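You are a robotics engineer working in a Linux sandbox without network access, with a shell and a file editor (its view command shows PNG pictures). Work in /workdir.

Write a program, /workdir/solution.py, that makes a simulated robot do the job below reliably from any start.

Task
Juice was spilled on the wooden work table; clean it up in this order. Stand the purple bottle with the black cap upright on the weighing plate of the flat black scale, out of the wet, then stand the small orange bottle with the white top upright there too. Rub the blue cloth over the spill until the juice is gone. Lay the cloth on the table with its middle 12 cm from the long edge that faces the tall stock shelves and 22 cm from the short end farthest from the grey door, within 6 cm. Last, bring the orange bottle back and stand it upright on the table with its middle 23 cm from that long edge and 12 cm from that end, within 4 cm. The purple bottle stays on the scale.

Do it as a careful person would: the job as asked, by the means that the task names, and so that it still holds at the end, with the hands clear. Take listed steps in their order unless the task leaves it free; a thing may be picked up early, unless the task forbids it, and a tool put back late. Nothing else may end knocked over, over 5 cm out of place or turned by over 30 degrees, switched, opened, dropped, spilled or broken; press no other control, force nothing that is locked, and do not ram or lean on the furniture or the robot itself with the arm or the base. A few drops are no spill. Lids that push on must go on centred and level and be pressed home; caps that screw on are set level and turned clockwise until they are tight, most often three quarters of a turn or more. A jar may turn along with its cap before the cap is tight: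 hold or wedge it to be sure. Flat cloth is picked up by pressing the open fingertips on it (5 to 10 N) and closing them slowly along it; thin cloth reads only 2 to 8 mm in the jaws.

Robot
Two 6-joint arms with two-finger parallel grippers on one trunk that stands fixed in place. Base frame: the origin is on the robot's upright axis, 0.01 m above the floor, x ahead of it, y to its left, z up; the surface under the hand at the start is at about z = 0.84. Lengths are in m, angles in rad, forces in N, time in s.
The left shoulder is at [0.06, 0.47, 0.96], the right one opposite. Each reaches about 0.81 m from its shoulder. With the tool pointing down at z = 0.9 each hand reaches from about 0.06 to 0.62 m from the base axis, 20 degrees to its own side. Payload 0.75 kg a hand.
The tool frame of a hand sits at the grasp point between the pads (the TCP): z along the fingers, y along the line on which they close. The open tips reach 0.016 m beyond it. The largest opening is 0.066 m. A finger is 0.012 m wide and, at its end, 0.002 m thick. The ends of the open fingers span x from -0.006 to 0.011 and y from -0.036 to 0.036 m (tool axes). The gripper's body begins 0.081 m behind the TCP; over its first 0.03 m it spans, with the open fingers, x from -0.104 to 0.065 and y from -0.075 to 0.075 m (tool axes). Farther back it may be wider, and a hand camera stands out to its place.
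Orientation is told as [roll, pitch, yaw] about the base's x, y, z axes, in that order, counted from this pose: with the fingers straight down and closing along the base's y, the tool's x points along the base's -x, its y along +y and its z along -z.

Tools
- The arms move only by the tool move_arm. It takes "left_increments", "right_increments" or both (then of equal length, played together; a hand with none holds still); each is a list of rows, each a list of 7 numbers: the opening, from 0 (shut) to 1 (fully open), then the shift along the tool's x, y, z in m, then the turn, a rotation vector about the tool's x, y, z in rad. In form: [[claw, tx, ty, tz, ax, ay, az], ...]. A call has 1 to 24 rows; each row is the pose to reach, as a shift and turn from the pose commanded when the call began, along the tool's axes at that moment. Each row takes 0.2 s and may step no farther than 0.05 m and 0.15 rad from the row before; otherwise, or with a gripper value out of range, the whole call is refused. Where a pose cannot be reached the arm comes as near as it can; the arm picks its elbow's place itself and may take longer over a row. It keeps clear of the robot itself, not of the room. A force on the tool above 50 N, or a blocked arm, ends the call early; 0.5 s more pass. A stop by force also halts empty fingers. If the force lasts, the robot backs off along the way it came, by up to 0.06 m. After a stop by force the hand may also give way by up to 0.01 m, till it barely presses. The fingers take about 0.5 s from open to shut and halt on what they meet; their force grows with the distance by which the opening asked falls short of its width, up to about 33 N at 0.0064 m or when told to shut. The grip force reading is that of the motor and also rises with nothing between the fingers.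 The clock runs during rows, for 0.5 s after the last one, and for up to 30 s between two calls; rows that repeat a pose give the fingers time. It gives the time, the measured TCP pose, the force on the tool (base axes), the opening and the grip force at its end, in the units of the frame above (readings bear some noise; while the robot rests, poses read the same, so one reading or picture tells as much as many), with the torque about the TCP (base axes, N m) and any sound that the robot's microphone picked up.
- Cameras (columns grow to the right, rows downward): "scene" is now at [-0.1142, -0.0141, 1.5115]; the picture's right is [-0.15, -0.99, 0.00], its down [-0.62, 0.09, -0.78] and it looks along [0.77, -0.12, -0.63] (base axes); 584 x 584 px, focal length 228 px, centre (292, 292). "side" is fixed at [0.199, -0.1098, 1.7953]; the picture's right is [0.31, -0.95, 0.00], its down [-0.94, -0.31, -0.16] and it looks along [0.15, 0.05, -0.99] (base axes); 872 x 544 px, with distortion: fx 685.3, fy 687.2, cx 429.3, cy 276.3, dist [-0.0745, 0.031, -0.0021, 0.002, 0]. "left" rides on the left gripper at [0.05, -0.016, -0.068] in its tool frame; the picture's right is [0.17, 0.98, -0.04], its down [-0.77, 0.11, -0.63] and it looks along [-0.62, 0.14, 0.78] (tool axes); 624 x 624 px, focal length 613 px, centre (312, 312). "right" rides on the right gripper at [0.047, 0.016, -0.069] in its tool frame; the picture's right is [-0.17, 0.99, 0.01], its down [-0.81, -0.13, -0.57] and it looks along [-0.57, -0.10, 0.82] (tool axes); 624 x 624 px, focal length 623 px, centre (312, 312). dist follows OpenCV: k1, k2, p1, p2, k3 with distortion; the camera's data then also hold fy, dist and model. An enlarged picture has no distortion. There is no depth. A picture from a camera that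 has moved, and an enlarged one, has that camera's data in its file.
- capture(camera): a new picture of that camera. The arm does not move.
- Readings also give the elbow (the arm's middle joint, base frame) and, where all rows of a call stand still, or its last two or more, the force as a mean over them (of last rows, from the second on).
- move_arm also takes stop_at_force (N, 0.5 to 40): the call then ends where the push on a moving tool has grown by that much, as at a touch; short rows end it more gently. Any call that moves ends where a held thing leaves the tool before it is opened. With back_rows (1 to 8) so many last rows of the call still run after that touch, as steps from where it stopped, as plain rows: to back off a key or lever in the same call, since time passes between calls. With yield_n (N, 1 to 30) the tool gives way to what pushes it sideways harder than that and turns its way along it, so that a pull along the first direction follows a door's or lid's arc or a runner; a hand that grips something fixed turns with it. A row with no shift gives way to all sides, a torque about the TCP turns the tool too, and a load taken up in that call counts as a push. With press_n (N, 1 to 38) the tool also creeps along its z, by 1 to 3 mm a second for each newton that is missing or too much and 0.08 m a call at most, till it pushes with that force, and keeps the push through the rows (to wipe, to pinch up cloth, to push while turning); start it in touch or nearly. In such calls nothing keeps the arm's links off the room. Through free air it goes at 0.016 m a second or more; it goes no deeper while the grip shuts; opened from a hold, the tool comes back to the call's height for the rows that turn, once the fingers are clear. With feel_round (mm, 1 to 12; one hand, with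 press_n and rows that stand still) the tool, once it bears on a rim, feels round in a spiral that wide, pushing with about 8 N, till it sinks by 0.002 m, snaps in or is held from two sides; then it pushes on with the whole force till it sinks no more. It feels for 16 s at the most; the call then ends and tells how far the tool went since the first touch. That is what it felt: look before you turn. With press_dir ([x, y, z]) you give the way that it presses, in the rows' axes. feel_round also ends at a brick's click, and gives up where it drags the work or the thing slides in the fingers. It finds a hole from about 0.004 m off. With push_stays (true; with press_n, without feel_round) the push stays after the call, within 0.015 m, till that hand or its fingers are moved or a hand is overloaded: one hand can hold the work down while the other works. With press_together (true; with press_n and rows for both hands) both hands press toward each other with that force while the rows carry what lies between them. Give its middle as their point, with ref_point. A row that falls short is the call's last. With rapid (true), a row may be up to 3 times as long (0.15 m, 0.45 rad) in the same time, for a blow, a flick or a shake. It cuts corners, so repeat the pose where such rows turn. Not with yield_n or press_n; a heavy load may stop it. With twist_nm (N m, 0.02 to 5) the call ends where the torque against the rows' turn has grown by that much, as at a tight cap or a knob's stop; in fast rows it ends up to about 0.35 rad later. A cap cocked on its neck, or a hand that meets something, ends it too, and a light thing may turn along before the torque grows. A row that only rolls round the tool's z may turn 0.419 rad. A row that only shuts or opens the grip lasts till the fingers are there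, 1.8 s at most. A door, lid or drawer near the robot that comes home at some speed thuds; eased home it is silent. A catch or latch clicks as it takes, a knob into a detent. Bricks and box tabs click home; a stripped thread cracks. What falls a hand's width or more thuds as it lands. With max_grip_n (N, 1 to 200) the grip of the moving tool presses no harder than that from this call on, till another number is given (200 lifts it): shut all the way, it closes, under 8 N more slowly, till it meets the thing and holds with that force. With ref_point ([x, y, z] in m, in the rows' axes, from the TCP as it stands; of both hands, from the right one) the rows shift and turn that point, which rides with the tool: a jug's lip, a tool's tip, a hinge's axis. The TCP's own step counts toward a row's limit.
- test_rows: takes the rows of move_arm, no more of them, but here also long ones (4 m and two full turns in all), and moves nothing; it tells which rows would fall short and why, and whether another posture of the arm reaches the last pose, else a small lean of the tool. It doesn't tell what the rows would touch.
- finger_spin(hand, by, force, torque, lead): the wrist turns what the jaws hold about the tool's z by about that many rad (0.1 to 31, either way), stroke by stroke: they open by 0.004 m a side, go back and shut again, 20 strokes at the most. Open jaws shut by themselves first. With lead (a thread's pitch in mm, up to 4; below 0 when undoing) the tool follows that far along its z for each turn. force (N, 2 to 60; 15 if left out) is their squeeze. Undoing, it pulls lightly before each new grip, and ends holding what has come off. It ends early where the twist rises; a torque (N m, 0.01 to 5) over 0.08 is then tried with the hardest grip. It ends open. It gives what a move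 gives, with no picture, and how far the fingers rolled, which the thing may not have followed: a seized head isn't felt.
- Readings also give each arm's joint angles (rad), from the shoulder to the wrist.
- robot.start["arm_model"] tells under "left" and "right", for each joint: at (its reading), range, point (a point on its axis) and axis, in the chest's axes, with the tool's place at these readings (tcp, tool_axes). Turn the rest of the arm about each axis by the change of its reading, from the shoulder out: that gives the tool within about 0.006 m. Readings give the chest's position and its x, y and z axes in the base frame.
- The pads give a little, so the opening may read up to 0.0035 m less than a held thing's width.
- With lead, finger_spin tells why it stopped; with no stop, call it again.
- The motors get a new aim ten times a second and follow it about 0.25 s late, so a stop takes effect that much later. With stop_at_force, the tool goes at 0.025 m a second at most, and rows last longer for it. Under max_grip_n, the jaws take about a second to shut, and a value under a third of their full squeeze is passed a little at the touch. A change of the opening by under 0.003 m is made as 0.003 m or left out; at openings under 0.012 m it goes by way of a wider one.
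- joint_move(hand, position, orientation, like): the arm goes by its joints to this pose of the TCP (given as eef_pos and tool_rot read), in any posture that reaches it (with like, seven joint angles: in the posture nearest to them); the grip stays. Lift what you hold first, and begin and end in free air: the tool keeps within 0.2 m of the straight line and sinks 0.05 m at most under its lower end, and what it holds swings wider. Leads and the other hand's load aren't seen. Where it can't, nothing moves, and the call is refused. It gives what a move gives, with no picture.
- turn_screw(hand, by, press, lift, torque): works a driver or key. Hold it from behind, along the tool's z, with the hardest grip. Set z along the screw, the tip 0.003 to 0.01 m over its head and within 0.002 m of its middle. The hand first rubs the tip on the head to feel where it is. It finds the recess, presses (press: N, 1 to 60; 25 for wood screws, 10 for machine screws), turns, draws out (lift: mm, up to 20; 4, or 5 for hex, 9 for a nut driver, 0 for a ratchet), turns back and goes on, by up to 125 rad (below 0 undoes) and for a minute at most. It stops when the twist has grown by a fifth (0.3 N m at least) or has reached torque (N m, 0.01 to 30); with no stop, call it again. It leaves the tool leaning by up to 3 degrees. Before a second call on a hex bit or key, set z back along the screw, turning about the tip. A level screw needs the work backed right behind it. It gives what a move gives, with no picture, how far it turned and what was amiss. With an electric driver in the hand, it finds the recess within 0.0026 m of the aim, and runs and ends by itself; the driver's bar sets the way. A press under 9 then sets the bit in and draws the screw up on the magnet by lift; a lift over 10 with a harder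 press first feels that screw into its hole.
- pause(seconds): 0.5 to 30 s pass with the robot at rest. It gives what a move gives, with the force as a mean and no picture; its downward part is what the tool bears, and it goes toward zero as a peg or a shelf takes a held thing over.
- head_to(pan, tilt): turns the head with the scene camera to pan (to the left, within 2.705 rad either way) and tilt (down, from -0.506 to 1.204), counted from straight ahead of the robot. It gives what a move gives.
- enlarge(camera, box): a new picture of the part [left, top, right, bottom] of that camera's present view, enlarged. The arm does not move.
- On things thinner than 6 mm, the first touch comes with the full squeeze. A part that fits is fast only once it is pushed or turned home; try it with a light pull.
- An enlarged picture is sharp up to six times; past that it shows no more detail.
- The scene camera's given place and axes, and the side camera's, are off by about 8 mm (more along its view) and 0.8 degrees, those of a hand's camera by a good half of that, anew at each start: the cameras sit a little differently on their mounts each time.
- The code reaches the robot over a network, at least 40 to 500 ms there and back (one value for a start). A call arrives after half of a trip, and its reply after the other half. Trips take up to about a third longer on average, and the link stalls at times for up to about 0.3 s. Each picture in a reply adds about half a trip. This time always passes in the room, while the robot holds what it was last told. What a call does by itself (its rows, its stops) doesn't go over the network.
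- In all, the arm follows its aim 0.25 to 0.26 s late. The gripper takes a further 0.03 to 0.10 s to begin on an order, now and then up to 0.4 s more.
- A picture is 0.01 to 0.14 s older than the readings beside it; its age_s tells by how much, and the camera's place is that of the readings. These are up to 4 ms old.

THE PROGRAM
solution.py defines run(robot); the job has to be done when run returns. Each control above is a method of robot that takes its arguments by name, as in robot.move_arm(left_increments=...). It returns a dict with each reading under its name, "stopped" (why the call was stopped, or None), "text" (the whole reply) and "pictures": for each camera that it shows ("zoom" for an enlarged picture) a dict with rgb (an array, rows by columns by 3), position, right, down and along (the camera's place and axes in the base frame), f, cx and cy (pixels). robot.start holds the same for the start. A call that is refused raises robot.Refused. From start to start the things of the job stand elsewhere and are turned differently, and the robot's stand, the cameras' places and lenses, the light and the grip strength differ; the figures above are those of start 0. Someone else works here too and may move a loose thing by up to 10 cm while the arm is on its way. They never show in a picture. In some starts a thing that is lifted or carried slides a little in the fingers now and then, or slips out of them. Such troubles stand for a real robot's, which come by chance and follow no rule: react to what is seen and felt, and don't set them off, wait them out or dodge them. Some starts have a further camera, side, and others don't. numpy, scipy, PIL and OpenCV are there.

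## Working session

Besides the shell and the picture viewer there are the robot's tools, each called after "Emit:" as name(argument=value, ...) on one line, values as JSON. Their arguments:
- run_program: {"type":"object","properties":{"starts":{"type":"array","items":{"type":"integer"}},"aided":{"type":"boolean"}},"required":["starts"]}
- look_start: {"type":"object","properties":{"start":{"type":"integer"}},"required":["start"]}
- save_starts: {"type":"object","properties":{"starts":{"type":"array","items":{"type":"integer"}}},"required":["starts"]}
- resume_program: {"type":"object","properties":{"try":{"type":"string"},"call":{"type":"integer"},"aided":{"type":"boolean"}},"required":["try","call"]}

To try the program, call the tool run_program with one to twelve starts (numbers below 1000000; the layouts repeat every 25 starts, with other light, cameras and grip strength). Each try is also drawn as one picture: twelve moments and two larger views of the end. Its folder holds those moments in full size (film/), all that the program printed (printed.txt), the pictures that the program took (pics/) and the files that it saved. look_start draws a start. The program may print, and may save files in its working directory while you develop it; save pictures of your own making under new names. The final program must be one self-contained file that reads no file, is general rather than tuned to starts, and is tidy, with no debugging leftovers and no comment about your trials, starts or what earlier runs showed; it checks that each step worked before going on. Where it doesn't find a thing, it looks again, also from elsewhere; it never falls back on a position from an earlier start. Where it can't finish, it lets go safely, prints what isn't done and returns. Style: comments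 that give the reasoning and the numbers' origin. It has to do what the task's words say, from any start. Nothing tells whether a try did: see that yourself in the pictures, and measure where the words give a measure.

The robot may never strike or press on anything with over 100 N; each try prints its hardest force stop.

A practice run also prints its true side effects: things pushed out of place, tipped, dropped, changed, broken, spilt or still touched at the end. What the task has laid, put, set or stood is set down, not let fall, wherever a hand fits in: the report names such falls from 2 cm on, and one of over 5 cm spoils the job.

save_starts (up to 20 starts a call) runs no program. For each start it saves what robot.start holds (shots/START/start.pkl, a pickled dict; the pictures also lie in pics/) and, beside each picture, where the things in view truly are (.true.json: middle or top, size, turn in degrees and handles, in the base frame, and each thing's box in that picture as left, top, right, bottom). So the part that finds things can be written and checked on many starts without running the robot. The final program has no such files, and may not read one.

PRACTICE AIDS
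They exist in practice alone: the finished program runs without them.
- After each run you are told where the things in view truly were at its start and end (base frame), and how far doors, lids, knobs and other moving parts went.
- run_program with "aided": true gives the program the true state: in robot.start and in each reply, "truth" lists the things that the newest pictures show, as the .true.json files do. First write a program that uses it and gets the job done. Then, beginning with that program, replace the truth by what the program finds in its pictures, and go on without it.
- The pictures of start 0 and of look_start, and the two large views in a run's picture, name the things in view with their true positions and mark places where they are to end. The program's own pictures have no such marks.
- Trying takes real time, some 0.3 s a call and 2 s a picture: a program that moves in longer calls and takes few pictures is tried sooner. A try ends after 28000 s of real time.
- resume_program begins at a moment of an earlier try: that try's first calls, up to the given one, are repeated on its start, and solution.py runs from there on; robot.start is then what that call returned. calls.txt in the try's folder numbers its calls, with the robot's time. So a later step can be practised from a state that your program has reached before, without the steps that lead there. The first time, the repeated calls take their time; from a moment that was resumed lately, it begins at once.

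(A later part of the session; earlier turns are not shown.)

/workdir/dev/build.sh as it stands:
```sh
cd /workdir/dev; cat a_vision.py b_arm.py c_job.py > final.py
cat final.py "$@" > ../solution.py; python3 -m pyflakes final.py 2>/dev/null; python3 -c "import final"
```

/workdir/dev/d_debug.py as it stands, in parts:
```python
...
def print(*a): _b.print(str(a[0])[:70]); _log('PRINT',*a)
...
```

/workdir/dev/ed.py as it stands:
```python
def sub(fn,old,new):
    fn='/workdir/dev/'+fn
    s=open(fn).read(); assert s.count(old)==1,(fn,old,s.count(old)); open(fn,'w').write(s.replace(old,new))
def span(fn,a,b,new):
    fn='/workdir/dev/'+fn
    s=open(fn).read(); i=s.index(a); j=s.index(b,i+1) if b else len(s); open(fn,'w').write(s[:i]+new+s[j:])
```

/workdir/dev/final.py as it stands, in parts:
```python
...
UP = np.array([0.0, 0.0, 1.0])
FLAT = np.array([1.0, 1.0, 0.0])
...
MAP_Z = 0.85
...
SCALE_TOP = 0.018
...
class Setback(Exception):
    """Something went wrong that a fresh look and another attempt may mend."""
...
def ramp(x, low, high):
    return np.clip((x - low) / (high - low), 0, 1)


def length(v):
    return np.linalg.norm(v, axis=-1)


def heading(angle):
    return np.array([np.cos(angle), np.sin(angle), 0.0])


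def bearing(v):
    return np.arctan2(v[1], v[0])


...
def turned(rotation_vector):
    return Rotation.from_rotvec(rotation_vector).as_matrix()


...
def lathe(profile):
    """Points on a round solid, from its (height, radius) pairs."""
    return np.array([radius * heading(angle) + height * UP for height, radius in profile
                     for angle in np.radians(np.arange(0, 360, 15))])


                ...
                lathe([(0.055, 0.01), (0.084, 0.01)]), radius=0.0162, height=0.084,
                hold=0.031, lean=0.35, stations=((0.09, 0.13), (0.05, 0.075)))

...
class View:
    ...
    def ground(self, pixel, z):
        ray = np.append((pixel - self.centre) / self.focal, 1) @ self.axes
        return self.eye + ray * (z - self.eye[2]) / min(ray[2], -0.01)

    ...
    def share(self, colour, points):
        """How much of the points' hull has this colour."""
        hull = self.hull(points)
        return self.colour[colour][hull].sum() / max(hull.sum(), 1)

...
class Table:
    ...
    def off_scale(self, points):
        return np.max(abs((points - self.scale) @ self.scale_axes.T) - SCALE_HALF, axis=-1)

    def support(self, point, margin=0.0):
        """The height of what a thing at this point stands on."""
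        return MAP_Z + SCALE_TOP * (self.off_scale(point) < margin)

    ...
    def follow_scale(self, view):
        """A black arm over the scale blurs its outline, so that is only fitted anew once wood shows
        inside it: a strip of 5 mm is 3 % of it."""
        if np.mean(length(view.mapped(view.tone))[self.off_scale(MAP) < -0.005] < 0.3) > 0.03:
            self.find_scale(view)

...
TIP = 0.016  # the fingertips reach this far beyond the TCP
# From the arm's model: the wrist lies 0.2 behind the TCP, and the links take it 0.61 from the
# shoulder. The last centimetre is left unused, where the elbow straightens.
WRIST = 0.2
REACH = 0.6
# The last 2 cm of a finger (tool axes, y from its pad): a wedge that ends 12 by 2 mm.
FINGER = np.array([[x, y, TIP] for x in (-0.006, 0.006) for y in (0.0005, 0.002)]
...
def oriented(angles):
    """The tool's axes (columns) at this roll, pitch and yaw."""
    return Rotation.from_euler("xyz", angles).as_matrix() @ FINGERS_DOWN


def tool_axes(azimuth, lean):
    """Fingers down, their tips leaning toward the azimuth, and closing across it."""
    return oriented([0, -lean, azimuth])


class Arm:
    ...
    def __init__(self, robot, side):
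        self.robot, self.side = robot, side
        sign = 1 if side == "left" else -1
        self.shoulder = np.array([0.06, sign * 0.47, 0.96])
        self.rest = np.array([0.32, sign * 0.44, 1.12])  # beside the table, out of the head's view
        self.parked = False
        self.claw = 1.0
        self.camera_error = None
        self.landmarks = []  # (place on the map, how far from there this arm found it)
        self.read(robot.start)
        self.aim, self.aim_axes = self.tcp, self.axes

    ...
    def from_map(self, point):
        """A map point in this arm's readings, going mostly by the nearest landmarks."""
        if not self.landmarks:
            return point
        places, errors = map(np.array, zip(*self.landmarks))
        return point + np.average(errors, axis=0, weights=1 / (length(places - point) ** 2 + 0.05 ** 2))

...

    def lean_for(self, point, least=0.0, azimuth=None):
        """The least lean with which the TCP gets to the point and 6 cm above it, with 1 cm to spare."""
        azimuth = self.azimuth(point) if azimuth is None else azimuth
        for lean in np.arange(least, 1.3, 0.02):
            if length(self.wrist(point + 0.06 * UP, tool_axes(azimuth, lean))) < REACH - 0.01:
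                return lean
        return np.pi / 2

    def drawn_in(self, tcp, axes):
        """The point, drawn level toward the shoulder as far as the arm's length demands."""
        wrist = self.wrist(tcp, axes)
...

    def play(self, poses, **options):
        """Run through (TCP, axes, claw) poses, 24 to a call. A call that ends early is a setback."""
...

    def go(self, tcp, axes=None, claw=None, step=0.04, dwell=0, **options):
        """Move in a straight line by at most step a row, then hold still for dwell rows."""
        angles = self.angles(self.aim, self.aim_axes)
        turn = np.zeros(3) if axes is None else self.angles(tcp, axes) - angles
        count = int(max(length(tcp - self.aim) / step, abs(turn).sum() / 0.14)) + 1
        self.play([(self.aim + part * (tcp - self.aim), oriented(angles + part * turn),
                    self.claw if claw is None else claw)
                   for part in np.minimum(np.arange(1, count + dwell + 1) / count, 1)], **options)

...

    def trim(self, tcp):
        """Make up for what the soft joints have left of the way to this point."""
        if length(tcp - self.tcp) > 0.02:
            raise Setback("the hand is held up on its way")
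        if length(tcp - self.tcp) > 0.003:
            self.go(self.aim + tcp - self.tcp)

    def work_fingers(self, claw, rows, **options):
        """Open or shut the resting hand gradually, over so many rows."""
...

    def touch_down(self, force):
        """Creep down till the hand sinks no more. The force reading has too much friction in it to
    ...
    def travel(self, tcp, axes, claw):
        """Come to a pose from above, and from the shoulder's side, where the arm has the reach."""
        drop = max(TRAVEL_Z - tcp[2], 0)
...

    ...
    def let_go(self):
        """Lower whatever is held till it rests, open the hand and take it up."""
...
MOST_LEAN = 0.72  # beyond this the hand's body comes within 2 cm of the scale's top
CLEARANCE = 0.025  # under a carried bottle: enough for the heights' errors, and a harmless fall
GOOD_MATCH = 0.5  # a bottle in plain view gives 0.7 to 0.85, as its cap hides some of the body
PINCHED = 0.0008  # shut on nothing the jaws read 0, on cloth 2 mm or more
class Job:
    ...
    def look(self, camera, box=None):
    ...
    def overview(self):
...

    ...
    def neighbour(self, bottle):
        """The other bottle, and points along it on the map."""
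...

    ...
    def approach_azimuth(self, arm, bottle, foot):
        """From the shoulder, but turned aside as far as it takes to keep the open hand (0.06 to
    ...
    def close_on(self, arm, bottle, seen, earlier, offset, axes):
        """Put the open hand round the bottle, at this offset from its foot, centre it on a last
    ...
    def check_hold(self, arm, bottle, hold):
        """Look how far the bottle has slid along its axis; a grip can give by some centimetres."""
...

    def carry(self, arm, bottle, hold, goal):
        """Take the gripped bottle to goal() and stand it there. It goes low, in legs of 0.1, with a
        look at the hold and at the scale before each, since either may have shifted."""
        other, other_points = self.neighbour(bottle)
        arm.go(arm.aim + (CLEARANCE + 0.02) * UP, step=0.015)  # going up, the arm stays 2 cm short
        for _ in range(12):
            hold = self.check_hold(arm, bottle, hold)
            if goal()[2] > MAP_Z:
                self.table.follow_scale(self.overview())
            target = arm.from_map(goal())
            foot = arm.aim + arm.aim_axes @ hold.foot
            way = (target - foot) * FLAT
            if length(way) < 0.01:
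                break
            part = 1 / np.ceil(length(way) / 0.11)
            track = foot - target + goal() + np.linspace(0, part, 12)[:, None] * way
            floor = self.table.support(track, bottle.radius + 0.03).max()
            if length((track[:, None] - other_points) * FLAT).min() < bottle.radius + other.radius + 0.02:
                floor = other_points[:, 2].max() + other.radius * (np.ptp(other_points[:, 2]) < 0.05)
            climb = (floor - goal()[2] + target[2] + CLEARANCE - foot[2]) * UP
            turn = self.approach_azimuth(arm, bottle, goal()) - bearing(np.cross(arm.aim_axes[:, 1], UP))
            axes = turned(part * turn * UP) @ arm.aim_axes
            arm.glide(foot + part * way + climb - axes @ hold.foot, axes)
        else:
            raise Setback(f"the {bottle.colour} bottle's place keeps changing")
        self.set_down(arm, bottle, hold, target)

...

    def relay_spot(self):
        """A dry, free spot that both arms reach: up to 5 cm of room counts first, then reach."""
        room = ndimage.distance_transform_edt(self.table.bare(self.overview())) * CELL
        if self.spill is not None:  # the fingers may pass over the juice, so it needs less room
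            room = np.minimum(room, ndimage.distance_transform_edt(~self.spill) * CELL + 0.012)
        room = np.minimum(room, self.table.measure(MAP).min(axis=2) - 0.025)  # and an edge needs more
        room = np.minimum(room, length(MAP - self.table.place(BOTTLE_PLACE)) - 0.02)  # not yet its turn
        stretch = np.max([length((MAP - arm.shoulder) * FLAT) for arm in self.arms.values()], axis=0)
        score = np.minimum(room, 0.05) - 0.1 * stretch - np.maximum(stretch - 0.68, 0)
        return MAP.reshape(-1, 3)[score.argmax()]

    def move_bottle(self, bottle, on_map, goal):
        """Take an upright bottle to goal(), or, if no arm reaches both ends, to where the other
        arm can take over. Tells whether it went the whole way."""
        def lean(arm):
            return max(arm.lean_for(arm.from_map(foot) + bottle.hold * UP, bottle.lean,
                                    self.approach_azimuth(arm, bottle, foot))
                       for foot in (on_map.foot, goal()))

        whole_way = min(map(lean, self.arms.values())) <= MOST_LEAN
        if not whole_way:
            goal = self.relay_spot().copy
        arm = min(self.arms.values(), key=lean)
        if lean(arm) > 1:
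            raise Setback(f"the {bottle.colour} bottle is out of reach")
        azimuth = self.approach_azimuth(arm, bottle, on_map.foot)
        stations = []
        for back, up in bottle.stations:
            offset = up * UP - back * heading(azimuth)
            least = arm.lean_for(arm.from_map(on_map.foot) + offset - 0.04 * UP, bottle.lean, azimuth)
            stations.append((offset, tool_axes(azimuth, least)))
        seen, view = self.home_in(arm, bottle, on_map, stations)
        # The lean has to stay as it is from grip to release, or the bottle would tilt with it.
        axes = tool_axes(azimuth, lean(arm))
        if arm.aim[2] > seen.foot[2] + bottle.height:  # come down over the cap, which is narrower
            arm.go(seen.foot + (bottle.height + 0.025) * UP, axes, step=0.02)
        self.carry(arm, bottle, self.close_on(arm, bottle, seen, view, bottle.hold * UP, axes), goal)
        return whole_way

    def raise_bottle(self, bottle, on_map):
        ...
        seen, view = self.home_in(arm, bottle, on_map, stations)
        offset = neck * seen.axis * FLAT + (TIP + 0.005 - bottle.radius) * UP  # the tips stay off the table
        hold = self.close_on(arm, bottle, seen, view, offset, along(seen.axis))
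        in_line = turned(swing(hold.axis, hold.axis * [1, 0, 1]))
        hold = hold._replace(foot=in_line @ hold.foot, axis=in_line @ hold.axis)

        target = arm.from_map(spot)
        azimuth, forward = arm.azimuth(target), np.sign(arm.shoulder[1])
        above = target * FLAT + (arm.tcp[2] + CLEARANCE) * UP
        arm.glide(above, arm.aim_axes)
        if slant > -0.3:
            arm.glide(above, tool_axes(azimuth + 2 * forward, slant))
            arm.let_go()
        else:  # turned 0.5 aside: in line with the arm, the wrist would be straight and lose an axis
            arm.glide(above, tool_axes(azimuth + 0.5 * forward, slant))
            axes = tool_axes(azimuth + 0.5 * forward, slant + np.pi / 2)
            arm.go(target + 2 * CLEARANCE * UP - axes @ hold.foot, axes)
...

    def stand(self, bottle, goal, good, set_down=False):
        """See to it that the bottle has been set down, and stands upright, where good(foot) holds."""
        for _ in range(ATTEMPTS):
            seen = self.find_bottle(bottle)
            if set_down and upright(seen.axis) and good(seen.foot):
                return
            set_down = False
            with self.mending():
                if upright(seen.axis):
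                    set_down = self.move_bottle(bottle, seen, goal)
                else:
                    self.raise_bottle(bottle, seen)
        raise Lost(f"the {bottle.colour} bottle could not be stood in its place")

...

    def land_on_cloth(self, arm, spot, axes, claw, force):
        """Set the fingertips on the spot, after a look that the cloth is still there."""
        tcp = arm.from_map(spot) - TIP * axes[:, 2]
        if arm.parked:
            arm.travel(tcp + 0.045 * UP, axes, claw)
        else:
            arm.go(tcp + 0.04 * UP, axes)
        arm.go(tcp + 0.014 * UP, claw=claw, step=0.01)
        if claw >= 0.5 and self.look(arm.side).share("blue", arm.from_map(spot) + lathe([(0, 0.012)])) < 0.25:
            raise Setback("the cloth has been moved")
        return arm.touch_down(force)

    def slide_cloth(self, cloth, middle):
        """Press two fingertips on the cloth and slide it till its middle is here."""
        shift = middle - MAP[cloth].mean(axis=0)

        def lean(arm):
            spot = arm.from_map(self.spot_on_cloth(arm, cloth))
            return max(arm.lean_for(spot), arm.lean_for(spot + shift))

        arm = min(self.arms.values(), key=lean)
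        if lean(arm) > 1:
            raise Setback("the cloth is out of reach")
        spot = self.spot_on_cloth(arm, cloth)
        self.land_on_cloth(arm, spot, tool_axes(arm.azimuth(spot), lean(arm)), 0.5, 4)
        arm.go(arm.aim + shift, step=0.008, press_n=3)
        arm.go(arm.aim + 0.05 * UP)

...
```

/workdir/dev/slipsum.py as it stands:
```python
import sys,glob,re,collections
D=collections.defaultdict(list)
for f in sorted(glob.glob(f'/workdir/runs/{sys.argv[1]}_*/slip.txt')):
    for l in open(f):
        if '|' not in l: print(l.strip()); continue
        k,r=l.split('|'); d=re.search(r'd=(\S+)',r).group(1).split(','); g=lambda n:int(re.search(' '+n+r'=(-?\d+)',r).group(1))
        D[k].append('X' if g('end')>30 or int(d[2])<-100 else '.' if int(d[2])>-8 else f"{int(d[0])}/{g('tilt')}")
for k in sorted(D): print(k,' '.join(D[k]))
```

Emit:
run_program(starts=[100,125,113], aided=true)

```text
start 100: the program ran to its end; ended at 522 s after 456 calls; force stops 0; side effects: table shampoo tipped; table shampoo on the floor; picture: runs/026_start100/film.png
truly, at the start (base frame, m): talc bottle middle [0.333, -0.033, 0.898], turned 146.0 degrees; table scale pan top [0.441, -0.231, 0.858], turned -176.0 degrees; guest shampoo bottle middle [0.49, 0.207, 0.877], turned -144.0 degrees; blue cleaning cloth middle [0.574, 0.022, 0.841], its own corners [[0.646, 0.103, 0.841], [0.499, 0.093, 0.841], [0.505, -0.054, 0.841], [0.652, -0.044, 0.841]], 100% lying open; work table top [1.224, 0.285, 0.84], turned -174.0 degrees; talc cap middle [0.333, -0.033, 0.95], turned 146.0 degrees; table scale tare button middle [0.379, -0.131, 0.859], slid to -0.0 (shut 0.0, open 0.002); table scale middle [0.44, -0.213, 0.849], turned -176.0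 degrees; guest shampoo flip top middle [0.489, 0.208, 0.919], turned to -0.0 degrees (shut 0.0, open 150.0)
truly, at the end (base frame, m): talc bottle middle [0.468, -0.252, 0.916], turned 117.0 degrees; table scale pan top [0.441, -0.231, 0.858], turned -176.0 degrees; guest shampoo bottle middle [-0.38, 0.629, 0.005], turned -25.0 degrees; blue cleaning cloth middle [0.574, 0.022, 0.841], its own corners [[0.646, 0.103, 0.841], [0.499, 0.093, 0.841], [0.505, -0.054, 0.841], [0.652, -0.044, 0.841]], 100% lying open; work table top [1.224, 0.285, 0.84], turned -174.0 degrees; talc cap middle [0.468, -0.252, 0.968], turned 117.0 degrees; table scale tare button middle [0.379, -0.131, 0.859], slid to -0.0 (shut 0.0, open 0.002); table scale middle [0.44, -0.213, 0.849], turned -176.0 degrees; face cream lid middle [0.794, 0.067, 0.883], turned -174.0 degrees; face cream jar middle [0.794, 0.067, 0.863], turned -174.0 degrees
truly, parts that move: table scale tare button slides from 0 (shut) to 2 (open) mm: -0 at the start, -0 to -0 on the way, -0 at the end; guest shampoo flip top turns from 0 (shut) to 150 (open) degrees: -0 at the start, -0 to -0 on the way, -0 at the end; plasters drawer slides from 0 (shut) to 272 (open) mm: 0 at the start, 0 to 0 on the way, 0 at the end; water softener tap turns from 0 (shut) to 90 (open) degrees: 0 at the start, 0 to 0 on the way, 0 at the end
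Trying again: the orange bottle isn't between the fingers

start 125: the program ran to its end; ended at 897 s after 573 calls; force stops 0; side effects: none; picture: runs/026_start125/film.png
truly, at the start (base frame, m): talc bottle middle [0.333, -0.033, 0.898], turned 146.0 degrees; table scale pan top [0.441, -0.231, 0.858], turned -176.0 degrees; guest shampoo bottle middle [0.49, 0.207, 0.877], turned -144.0 degrees; blue cleaning cloth middle [0.574, 0.022, 0.841], its own corners [[0.646, 0.103, 0.841], [0.499, 0.093, 0.841], [0.505, -0.054, 0.841], [0.652, -0.044, 0.841]], 100% lying open; work table top [1.224, 0.285, 0.84], turned -174.0 degrees; talc cap middle [0.333, -0.033, 0.95], turned 146.0 degrees; table scale tare button middle [0.379, -0.131, 0.859], slid to -0.0 (shut 0.0, open 0.002); guest shampoo flip top middle [0.489, 0.208, 0.919], turned to -0.0 degrees (shut 0.0, open 150.0); table scale middle [0.44, -0.213, 0.849], turned -176.0 degrees
truly, at the end (base frame, m): talc bottle middle [0.466, -0.253, 0.916], turned 116.0 degrees; table scale pan top [0.441, -0.231, 0.858], turned -176.0 degrees; guest shampoo bottle middle [0.408, 0.231, 0.877], turned 32.0 degrees; blue cleaning cloth middle [0.574, 0.022, 0.841], its own corners [[0.646, 0.103, 0.841], [0.499, 0.093, 0.841], [0.505, -0.054, 0.841], [0.652, -0.044, 0.841]], 100% lying open; work table top [1.224, 0.285, 0.84], turned -174.0 degrees; guest shampoo flip top middle [0.408, 0.23, 0.919], turned to -0.0 degrees (shut 0.0, open 150.0); talc cap middle [0.466, -0.253, 0.968], turned 116.0 degrees; table scale middle [0.44, -0.213, 0.849], turned -176.0 degrees; table scale tare button middle [0.379, -0.131, 0.859], slid to -0.0 (shut 0.0, open 0.002); face cream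 lid middle [0.794, 0.067, 0.883], turned -174.0 degrees; face cream jar middle [0.794, 0.067, 0.863], turned -174.0 degrees
truly, parts that move: table scale tare button slides from 0 (shut) to 2 (open) mm: -0 at the start, -0 to -0 on the way, -0 at the end; guest shampoo flip top turns from 0 (shut) to 150 (open) degrees: -0 at the start, -0 to -0 on the way, -0 at the end; plasters drawer slides from 0 (shut) to 272 (open) mm: 0 at the start, 0 to 0 on the way, 0 at the end; water softener tap turns from 0 (shut) to 90 (open) degrees: 0 at the start, 0 to 0 on the way, 0 at the end

start 113: the program ran to its end; ended at 182 s after 173 calls; force stops 0; side effects: table shampoo tipped; table shampoo on the floor; table shampoo was dropped, not set down; picture: runs/026_start113/film.png
truly, at the start (base frame, m): talc bottle middle [0.455, -0.103, 0.906], turned -161.0 degrees; table scale pan top [0.414, -0.281, 0.866], turned 176.0 degrees; guest shampoo bottle middle [0.435, 0.216, 0.885], turned -127.0 degrees; blue cleaning cloth middle [0.574, -0.064, 0.849], its own corners [[0.66, 0.0, 0.849], [0.514, 0.02, 0.849], [0.491, -0.126, 0.849], [0.637, -0.145, 0.849]], 100% lying open; work table top [1.264, 0.063, 0.848], turned 174.0 degrees; talc cap middle [0.455, -0.103, 0.958], turned -161.0 degrees; table scale tare button middle [0.366, -0.174, 0.867], slid to -0.0 (shut 0.0, open 0.002); guest shampoo flip top middle [0.434, 0.217, 0.926], turned to -0.0 degrees (shut 0.0, open 150.0); table scale middle [0.415, -0.263, 0.857], turned 176.0 degrees
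truly, at the end (base frame, m): talc bottle middle [0.439, -0.31, 0.924], turned 179.0 degrees; table scale pan top [0.414, -0.281, 0.866], turned 176.0 degrees; guest shampoo bottle middle [-0.494, 0.503, 0.012], turned 123.0 degrees; blue cleaning cloth middle [0.574, -0.064, 0.849], its own corners [[0.66, 0.0, 0.849], [0.514, 0.02, 0.849], [0.491, -0.126, 0.849], [0.637, -0.145, 0.849]], 100% lying open; work table top [1.264, 0.063, 0.848], turned 174.0 degrees; talc cap middle [0.439, -0.31, 0.976], turned 179.0 degrees; table scale middle [0.415, -0.263, 0.857], turned 176.0 degrees; table scale tare button middle [0.366, -0.174, 0.867], slid to -0.0 (shut 0.0, open 0.002)
truly, parts that move: table scale tare button slides from 0 (shut) to 2 (open) mm: -0 at the start, -0 to -0 on the way, -0 at the end; guest shampoo flip top turns from 0 (shut) to 150 (open) degrees: -0 at the start, -0 to -0 on the way, -0 at the end; water softener tap turns from 0 (shut) to 90 (open) degrees: 0 at the start, 0 to 0 on the way, 0 at the end; plasters drawer slides from 0 (shut) to 272 (open) mm: 0 at the start, 0 to 0 on the way, 0 at the end
```

```bash
cd /workdir/dev; python3 slipsum.py 026; grep -h 'STOP.*force' ../runs/026_*/out.txt | awk '{print $4}' | sort | uniq -c
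```

```text
c0.009 0.35  -2/0 -2/0 -2/0 0/0 -2/0 4/0 2/0 -2/0
c0.009 0.55  -2/0 -1/0 0/0 -2/0 0/1 -2/0 -1/0
c0.013 0.35  -1/0 -2/0 -1/0 1/0 1/0 -1/0 -1/1 3/0 0/0
c0.013 0.55  -1/0 -2/0 -2/0 2/0 1/0 2/0 1/0 -2/0 -1/0
c0.017 0.35  -2/0 -2/0 -4/1 X -1/0 0/0 1/4 1/0 1/0
c0.017 0.55  -2/1 -2/0 2/0 -4/0 1/0 X 1/0
c0.021 0.35  -2/0 -4/4 -1/1 X X -5/0 3/0 4/0
c0.021 0.55  X -3/0 X 4/0 X -4/0 -5/0
```

```bash
cd /workdir/dev; cat kin.py | head -30; python3 - <<'EOF'
import pickle
m,MV=pickle.load(open('../runs/026_start125/mv.pkl','rb'))
print(m['left']); print(MV[30]['r'])
EOF
```

```text
import pickle,numpy as np
from scipy.spatial.transform import Rotation as Rot
d=pickle.load(open('shots/0/start.pkl','rb'))
m=d['arm_model']['left']
def fk(q):
    P=[np.array(p) for p in m['point']]+[np.array(m['tcp'])]; A=[np.array(a) for a in m['axis']]; R=np.array(m['tool_axes']).T
    for i in range(7):
        if not np.any(A[i]): continue
        Q=Rot.from_rotvec(A[i]*(q[i]-m['at'][i])).as_matrix()
        for j in range(i+1,8): P[j]=P[i]+Q@(P[j]-P[i])
        for j in range(i+1,7): A[j]=Q@A[j]
        R=Q@R
    return P,R
for e in [0.035,0.1,0.2,0.3,0.4,0.5,0.6,0.8,1.0,1.45,3.1]:
    P,R=fk([0,0,0,e,0,0,0]); print(e,np.linalg.norm(P[5]-P[1]).round(4),np.round(P[3],3),np.round(P[5],3),np.round(P[7],3),R.round(2).tolist())
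{'at': [1.04842, 0.2351, 0.0, 1.24791, -0.00017, 1.67377, 1.04755], 'range': [[-3.05433, 3.05433], [-1.81514, 1.22173], [0.0, 0.0], [0.03491, 3.10669], [-3.05433, 3.05433], [-1.8326, 2.19911], [-3.05433, 3.05433]], 'point': [[0.06, 0.47, -0.048], [0.06, 0.47, 0.0], [0.06, 0.47, 0.0], [0.1238, 0.3592, 0.2779], [0.2232, 0.1866, 0.2954], [0.2729, 0.1002, 0.3042], [0.2721, 0.1016, 0.1994]], 'axis': [[0.0, 0.0, -1.0], [0.8666, 0.4989, 0.0], [0.0, 0.0, 0.0], [0.8666, 0.4989, 0.0], [-0.497, 0.8633, -0.0876], [0.8666, 0.499, 0.0002], [0.0073, -0.0132, 0.9999]], 'slides': [False, False, False, False, False, False, False], 'tcp': [0.2715, 0.1029, 0.1044], 'tool_axes': [[-1.0, 0.0, 0.0065], [0.0001, 0.9999, 0.0132], [-0.0065, 0.0132, -0.9999]]}
{'stopped': None, 't': 104.5, 'left_eef_pos': [0.3836, 0.2594, 0.9796], 'left_tool_rot': [0.004, -0.347, -0.548], 'left_contact_force': [1.7, -0.3, 7.4], 'left_ft_torque': [0.22, 0.27, -0.01], 'left_width': 0.0661, 'left_finger_force': 0.1, 'left_joint angles': [0.586, -0.084, 0.0, 1.981, -0.023, 0.897, 0.049], 'left_elbow': [0.089, 0.4509, 1.2641], "left joints allow a turn about the tool's z of": [2.967, -2.967]}
```

```bash
cd /workdir/dev; cat > lag.py <<'EOF'
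import pickle,glob,sys,numpy as np
import final as F
from scipy.spatial.transform import Rotation as Rot
np.set_printoptions(precision=1,suppress=True,linewidth=200)
I=[0,1,3,4,5,6]
def fk(m,q):
    P=[np.array(p) for p in m['point']]+[np.array(m['tcp'])]; A=[np.array(a) for a in m['axis']]; R=np.array(m['tool_axes']).T
    for i in I:
        Q=Rot.from_rotvec(A[i]*(q[i]-m['at'][i])).as_matrix()
        for j in range(i+1,8): P[j]=P[i]+Q@(P[j]-P[i])
        for j in range(i+1,7): A[j]=Q@A[j]
        R=Q@R
    return P[7],R,np.array([[*np.cross(A[i],P[7]-P[i]),*A[i]] for i in I]).T
def moves(d):
    m,MV=pickle.load(open(d+'/mv.pkl','rb')); prev={}
    for e in MV:
        h=e['h']; r=e['r']; q=np.array(r[h+'_joint angles']); q0=prev.get(h); prev[h]=q
        if 'press_n' in e['k'] or r['stopped'] or q0 is None: continue
        row=np.array(e['k'][h+'_increments'][-1]); aim=e['aim']+e['axes']@row[1:4]; ax=e['axes']@F.turned(row[4:])
        tcp=np.array(r[h+'_eef_pos'])
        err=np.r_[aim-tcp,Rot.from_matrix(ax@F.oriented(r[h+'_tool_rot']).T).as_rotvec()]
        J=fk(m[h],q)[2]
        yield dict(who=e['who'],h=h,q=q,step=(q-q0)[I],lag=np.linalg.solve(J,err),J=J,err=err,tcp=tcp,aim=aim,w=r[h+'_width'],t=r['t'])
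if __name__=='__main__':
    for d in sorted(glob.glob(f'/workdir/runs/{sys.argv[1]}_*')):
        M=list(moves(d))
        for h in ('left','right'):
            S=np.array([e['step'] for e in M if e['h']==h]); G=np.array([e['lag'] for e in M if e['h']==h])*1000
            f=lambda x: f"{np.median(x):.0f}±{1.48*np.median(abs(x-np.median(x))):.0f}" if len(x) else '-'
            print(d[18:],h,' | '.join(f(G[S[:,i]>0.02,i])+' '+f(G[S[:,i]<-0.02,i]) for i in range(6)))
    e=[e for e in M if 'glide' in e['who']][1]; print(e['J'][2]*1000)
EOF
python3 lag.py 026
```

```text
start100 left 3±3 -4±5 | -2±5 -41±6 | 2±5 -15±5 | 3±6 -2±7 | 5±4 -5±4 | 7±7 -6±5
start100 right 1±0 -2±0 | -1±1 -45±11 | 3±11 -13±14 | - - | -2±8 -3±4 | -2±0 -5±7
start113 left 3±3 -2±3 | -0±3 -36±6 | 4±2 -14±1 | 3±5 1±2 | 7±4 -7±5 | 3±7 0±3
start113 right 2±0 -6±0 | -1±3 -41±7 | 3±7 -17±9 | - - | 3±8 -4±2 | 6±0 -4±0
start125 left 3±2 -5±2 | -3±2 -40±5 | 3±4 -17±3 | 4±6 -4±8 | 6±4 -6±5 | 5±6 -7±5
start125 right 7±0 -4±2 | -1±1 -43±6 | 1±1 -14±8 | - - | -4±10 -3±3 | -2±0 -4±0
[   0.  -481.2 -302.2    0.9  -10.    -0. ]
```

```bash
cd /workdir/dev && cp final.py final_018.py && python3 - <<'EOF'
from ed import *
A,B,C='a_vision.py','b_arm.py','c_job.py'
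sub(B,'''# From the arm's model: the wrist lies 0.2 behind the TCP, and the links take it 0.61 from the
# shoulder. The last centimetre is left unused, where the elbow straightens.
WRIST = 0.2
REACH = 0.6
''','''# From the arm's model: the wrist lies 0.2 behind the TCP, at the end of two links of about the same
# length. The last of their reach is left unused, where the elbow straightens.
WRIST = 0.2
LINK = 0.303
REACH = 0.6
# How far friction and weight keep the shoulder and the elbow under their aims (aim less reading),
# on their way up and on their way down. At the hand, the difference makes up to 3 cm.
LAG_UP = np.array([0.04, 0.016])
LAG_DOWN = np.array([0.001, -0.003])
''')
sub(B,'''        self.claw = 1.0
''','''        self.claw = 1.0
        self.lag_up = LAG_UP
''')
sub(B,'''    def lean_for(self''','''    def bends(self, tcp, axes):
        """How far the shoulder and the elbow are raised at this pose."""
        wrist = self.wrist(tcp, axes)
        half = np.arccos(min(length(wrist) / (2 * LINK), 1))
        return np.array([np.arcsin(wrist[2] / length(wrist)) + half, -2 * half])

    def raised(self, tcp, axes, lead):
        """The pose with the shoulder and the elbow raised further by these angles."""
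        outward = heading(bearing(self.wrist(tcp, axes)))
        slopes = np.cumsum(self.bends(tcp, axes) + lead)
        wrist = LINK * (np.cos(slopes).sum() * outward + np.sin(slopes).sum() * UP)
        axes = turned(lead.sum() * np.cross(outward, UP)) @ axes
        return self.shoulder + wrist + WRIST * axes[:, 2], axes

    def lean_for(self''')
span(B,'    def go(self','    def trim(','''    def line(self, start, end, step):
        """Poses on the straight way from one (TCP, axes) pose to another, a row apart."""
        angles = self.angles(*start)
        shift, turn = end[0] - start[0], self.angles(*end) - angles
        count = int(max(length(shift) / step, abs(turn).sum() / 0.14)) + 1
        return [(start[0] + part * shift, oriented(angles + part * turn))
                for part in np.arange(1, count + 1) / count]

    def go(self, tcp, axes=None, claw=None, step=0.04, dwell=0, **options):
        """Move in a straight line by at most step a row, then hold still for dwell rows."""
        poses = self.line((self.aim, self.aim_axes), (tcp, self.aim_axes if axes is None else axes), step)
        self.play([(*pose, self.claw if claw is None else claw) for pose in poses + dwell * poses[-1:]],
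                  **options)

    def glide(self, *poses):
        """Take the hand itself, not just its aim, through these poses, at up to 6 cm a second. The
        aim leads each joint by its lag; where one turns back, a row passes to take up the slack."""
        last, lead, rows = (self.tcp, self.axes), None, []
        for tcp, axes in poses:
            for pose in self.line(last, (self.drawn_in(tcp, axes), axes), 0.012):
                rising = self.bends(*pose) > self.bends(*last)
                lag = np.where(rising, self.lag_up, LAG_DOWN)
                if np.any(lag != lead):
                    rows.append((*self.raised(*last, lag), self.claw))
                rows.append((*self.raised(*pose, lag), self.claw))
                last, lead = pose, lag
        self.play(rows)
        # Friction grows with reach and load, so the next glide goes by what this one has met.
        met = self.bends(self.aim, self.aim_axes) - self.bends(self.tcp, self.axes)
        self.lag_up = np.where(rising, np.clip(met, 0.6 * LAG_UP, 1.3 * LAG_UP), self.lag_up)

''')
sub(A,'hold=0.031','hold=0.027')
sub(C,'''CLEARANCE = 0.025  # under a carried bottle: enough for the heights' errors, and a harmless fall
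''','''# Under a carried bottle, in its radii. One that slips and lands on its rim topples after a fall of
# about one radius, and the heights along the way are known to about a third of that.
CLEARANCE = 0.72
''')
span(C,'    def carry(','    def relay_spot(','''    def floor(self, bottle, track):
        """The height to be cleared at these points: the table's, or that of the scale or the other
        bottle from 2 cm before them, which covers the map's error."""
        other, points = self.neighbour(bottle)
        top = points[:, 2].max() + other.radius * (np.ptp(points[:, 2]) < 0.05)
        off_other = length((track[:, None] - points) * FLAT).min(axis=1) - other.radius
        return np.maximum(MAP_Z + SCALE_TOP * ramp(self.table.off_scale(track) - bottle.radius, 0.04, 0.02),
                          top * (off_other - bottle.radius < 0.02))

    def carry(self, arm, bottle, hold, start, goal):
        """Take the gripped bottle from start to goal() and stand it there. It goes low, in legs of
        about 0.08 that end over level ground. Its hold and the scale may shift on the way, so both
        are looked at after each leg."""
        axes = arm.axes
        level = (arm.tcp + axes @ hold.foot - start) * UP  # the foot has just shown the true height
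        for _ in range(12):
            error = (arm.from_map(goal()) - goal()) * FLAT + level
            foot = arm.tcp + arm.axes @ hold.foot - error
            parts = np.linspace(0, 1, int(length((goal() - foot) * FLAT) / 0.01) + 2)
            track = foot + parts[:, None] * (goal() - foot)
            track[:, 2] = self.floor(bottle, track)
            halts = np.flatnonzero(track[:, 2] <= self.table.support(track, -bottle.radius))
            track = track[:1 + min(halts[halts >= 8], default=len(track))]
            turn = self.approach_azimuth(arm, bottle, goal()) - bearing(np.cross(axes[:, 1], UP))
            frames = turned(np.outer(parts[:len(track)] * turn, UP)) @ axes
            arm.glide(*zip(track + error + CLEARANCE * bottle.radius * UP - frames @ hold.foot, frames))
            axes, hold = frames[-1], self.check_hold(arm, bottle, hold)
            if goal()[2] > MAP_Z:
                self.table.follow_scale(self.overview())
            if length((goal() - track[-1]) * FLAT) < 0.005:
                return self.set_down(arm, bottle, hold, goal() + error, axes)
        raise Setback(f"the {bottle.colour} bottle's place keeps changing")

    def set_down(self, arm, bottle, hold, target, axes):
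        """Lower the bottle till it rests; open, and leave upward and back."""
        tcp = target - axes @ hold.foot
        arm.glide((tcp + 0.003 * UP, axes))
        if arm.touch_down(4) > tcp[2] + 0.004:  # friction may have passed for the table
            arm.touch_down(8)
        arm.go(arm.aim + 0.003 * UP)
        arm.work_fingers(1, 4)
        arm.go(target + (bottle.height + 0.07) * UP - 0.04 * np.cross(axes[:, 1], UP), step=0.025)

''')
sub(C,'''        self.carry(arm, bottle, self.close_on(arm, bottle, seen, view, bottle.hold * UP, axes), goal)
''','''        hold = self.close_on(arm, bottle, seen, view, bottle.hold * UP, axes)
        self.carry(arm, bottle, hold, on_map.foot, goal)
''')
span(C,'        above = target * FLAT','    def stand(','''        above = target * FLAT + (arm.tcp[2] + 0.025) * UP  # clears the scale
        way = [(arm.tcp + 0.025 * UP, arm.axes), (above, arm.axes)]
        if slant > -0.3:
            arm.glide(*way, (above, tool_axes(azimuth + 2 * forward, slant)))
            arm.let_go()
        else:  # turned 0.5 aside: in line with the arm, the wrist would be straight and lose an axis
            arm.glide(*way, (above, tool_axes(azimuth + 0.5 * forward, slant)))
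            axes = tool_axes(azimuth + 0.5 * forward, slant + np.pi / 2)
            arm.go(target + 0.05 * UP - axes @ hold.foot, axes)
            self.set_down(arm, bottle, self.check_hold(arm, bottle, hold), target, axes)

''')
# the cloth: look once, before the first landing
span(C,'    def land_on_cloth(','    def slide_cloth(','''    def land_on_cloth(self, arm, spot, axes, claw, force):
        """Set the fingertips on the spot, after a look that it isn't bare wood by now. Wet cloth in
        the hand's shadow is nearly black."""
        tcp = arm.from_map(spot) - TIP * axes[:, 2]
        if arm.parked:
            arm.travel(tcp + 0.045 * UP, axes, claw)
        else:
            arm.go(tcp + 0.04 * UP, axes)
        arm.go(tcp + 0.014 * UP, claw=claw, step=0.01)
        if claw >= 0.5:
            view, patch = self.look(arm.side), arm.from_map(spot) + lathe([(0, 0.012)])
            if view.share("blue", patch) + view.share("black", patch) < 0.25:
                raise Setback("the cloth has been moved")
        return arm.touch_down(force)

''')
EOF
sh build.sh d_debug.py
cat ../runs/026_*/out.txt | grep '\.mv' | sed -E 's/.*\.mv . ([^ ]+) .*\] f ([0-9]+) w.*/\2 \1/' | sort -k2,2 -k1,1nr | awk '!s[$2]++' | sort -nr | head -8
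grep -h -B9 "isn't between" ../runs/026_start100/out.txt | sed -e 's/ P\[[^]]*\]\/[0-9]*//' -e 's/ C\[[^]]*\]\/[0-9.]*//' | cut -c1-150
```

```text
43 trim<close_on<raise_bottle
43 close_on<raise_bottle<run
30 move_bottle<stand<clear_purple
29 glide<raise_bottle<run
24 glide<carry<move_bottle
23 travel<home_in<move_bottle
23 home_in<move_bottle<stand
20 run<run
 123.0 fit_bottle scene foot[0.414 0.156 0.866] axis[-0.8   0.59  0.03] wrist[0. 0. 0.] m=0.66
 125.1 .mv l home_in<raise_bottle<run 4 [0.403 0.168 0.915] f 7 w 0.0659  O[0.393 0.183 0.833]/97  
 125.1 .pic 47 left home_in<raise_bottle<run
 125.1 fit_bottle left foot[0.415 0.15  0.844] axis[-0.74  0.66  0.12] wrist[-0.01 -0.04 -0.08] m=0.70
 131.1 .mv l close_on<raise_bottle<run 24 [0.379 0.187 0.867] f 23 w 0.0659  O[0.393 0.183 0.833]/97  
 134.9 .mv l close_on<raise_bottle<run 16 [0.368 0.196 0.858] f 16 w 0.0657  O[0.369 0.221 0.832]/96  
 136.2 .mv l close_on<raise_bottle<run 3 [0.372 0.193 0.857] f 37 w 0.0647  O[0.369 0.221 0.832]/96  
 136.2 .pic 48 left close_on<raise_bottle<run
 136.2 fit_bottle left foot[0.413 0.149 0.851] axis[-0.78  0.62  0.06] wrist[-0.03 -0.07 -0.15] m=0.00
 136.2 PRINT Trying again: the orange bottle isn't between the fingers
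```

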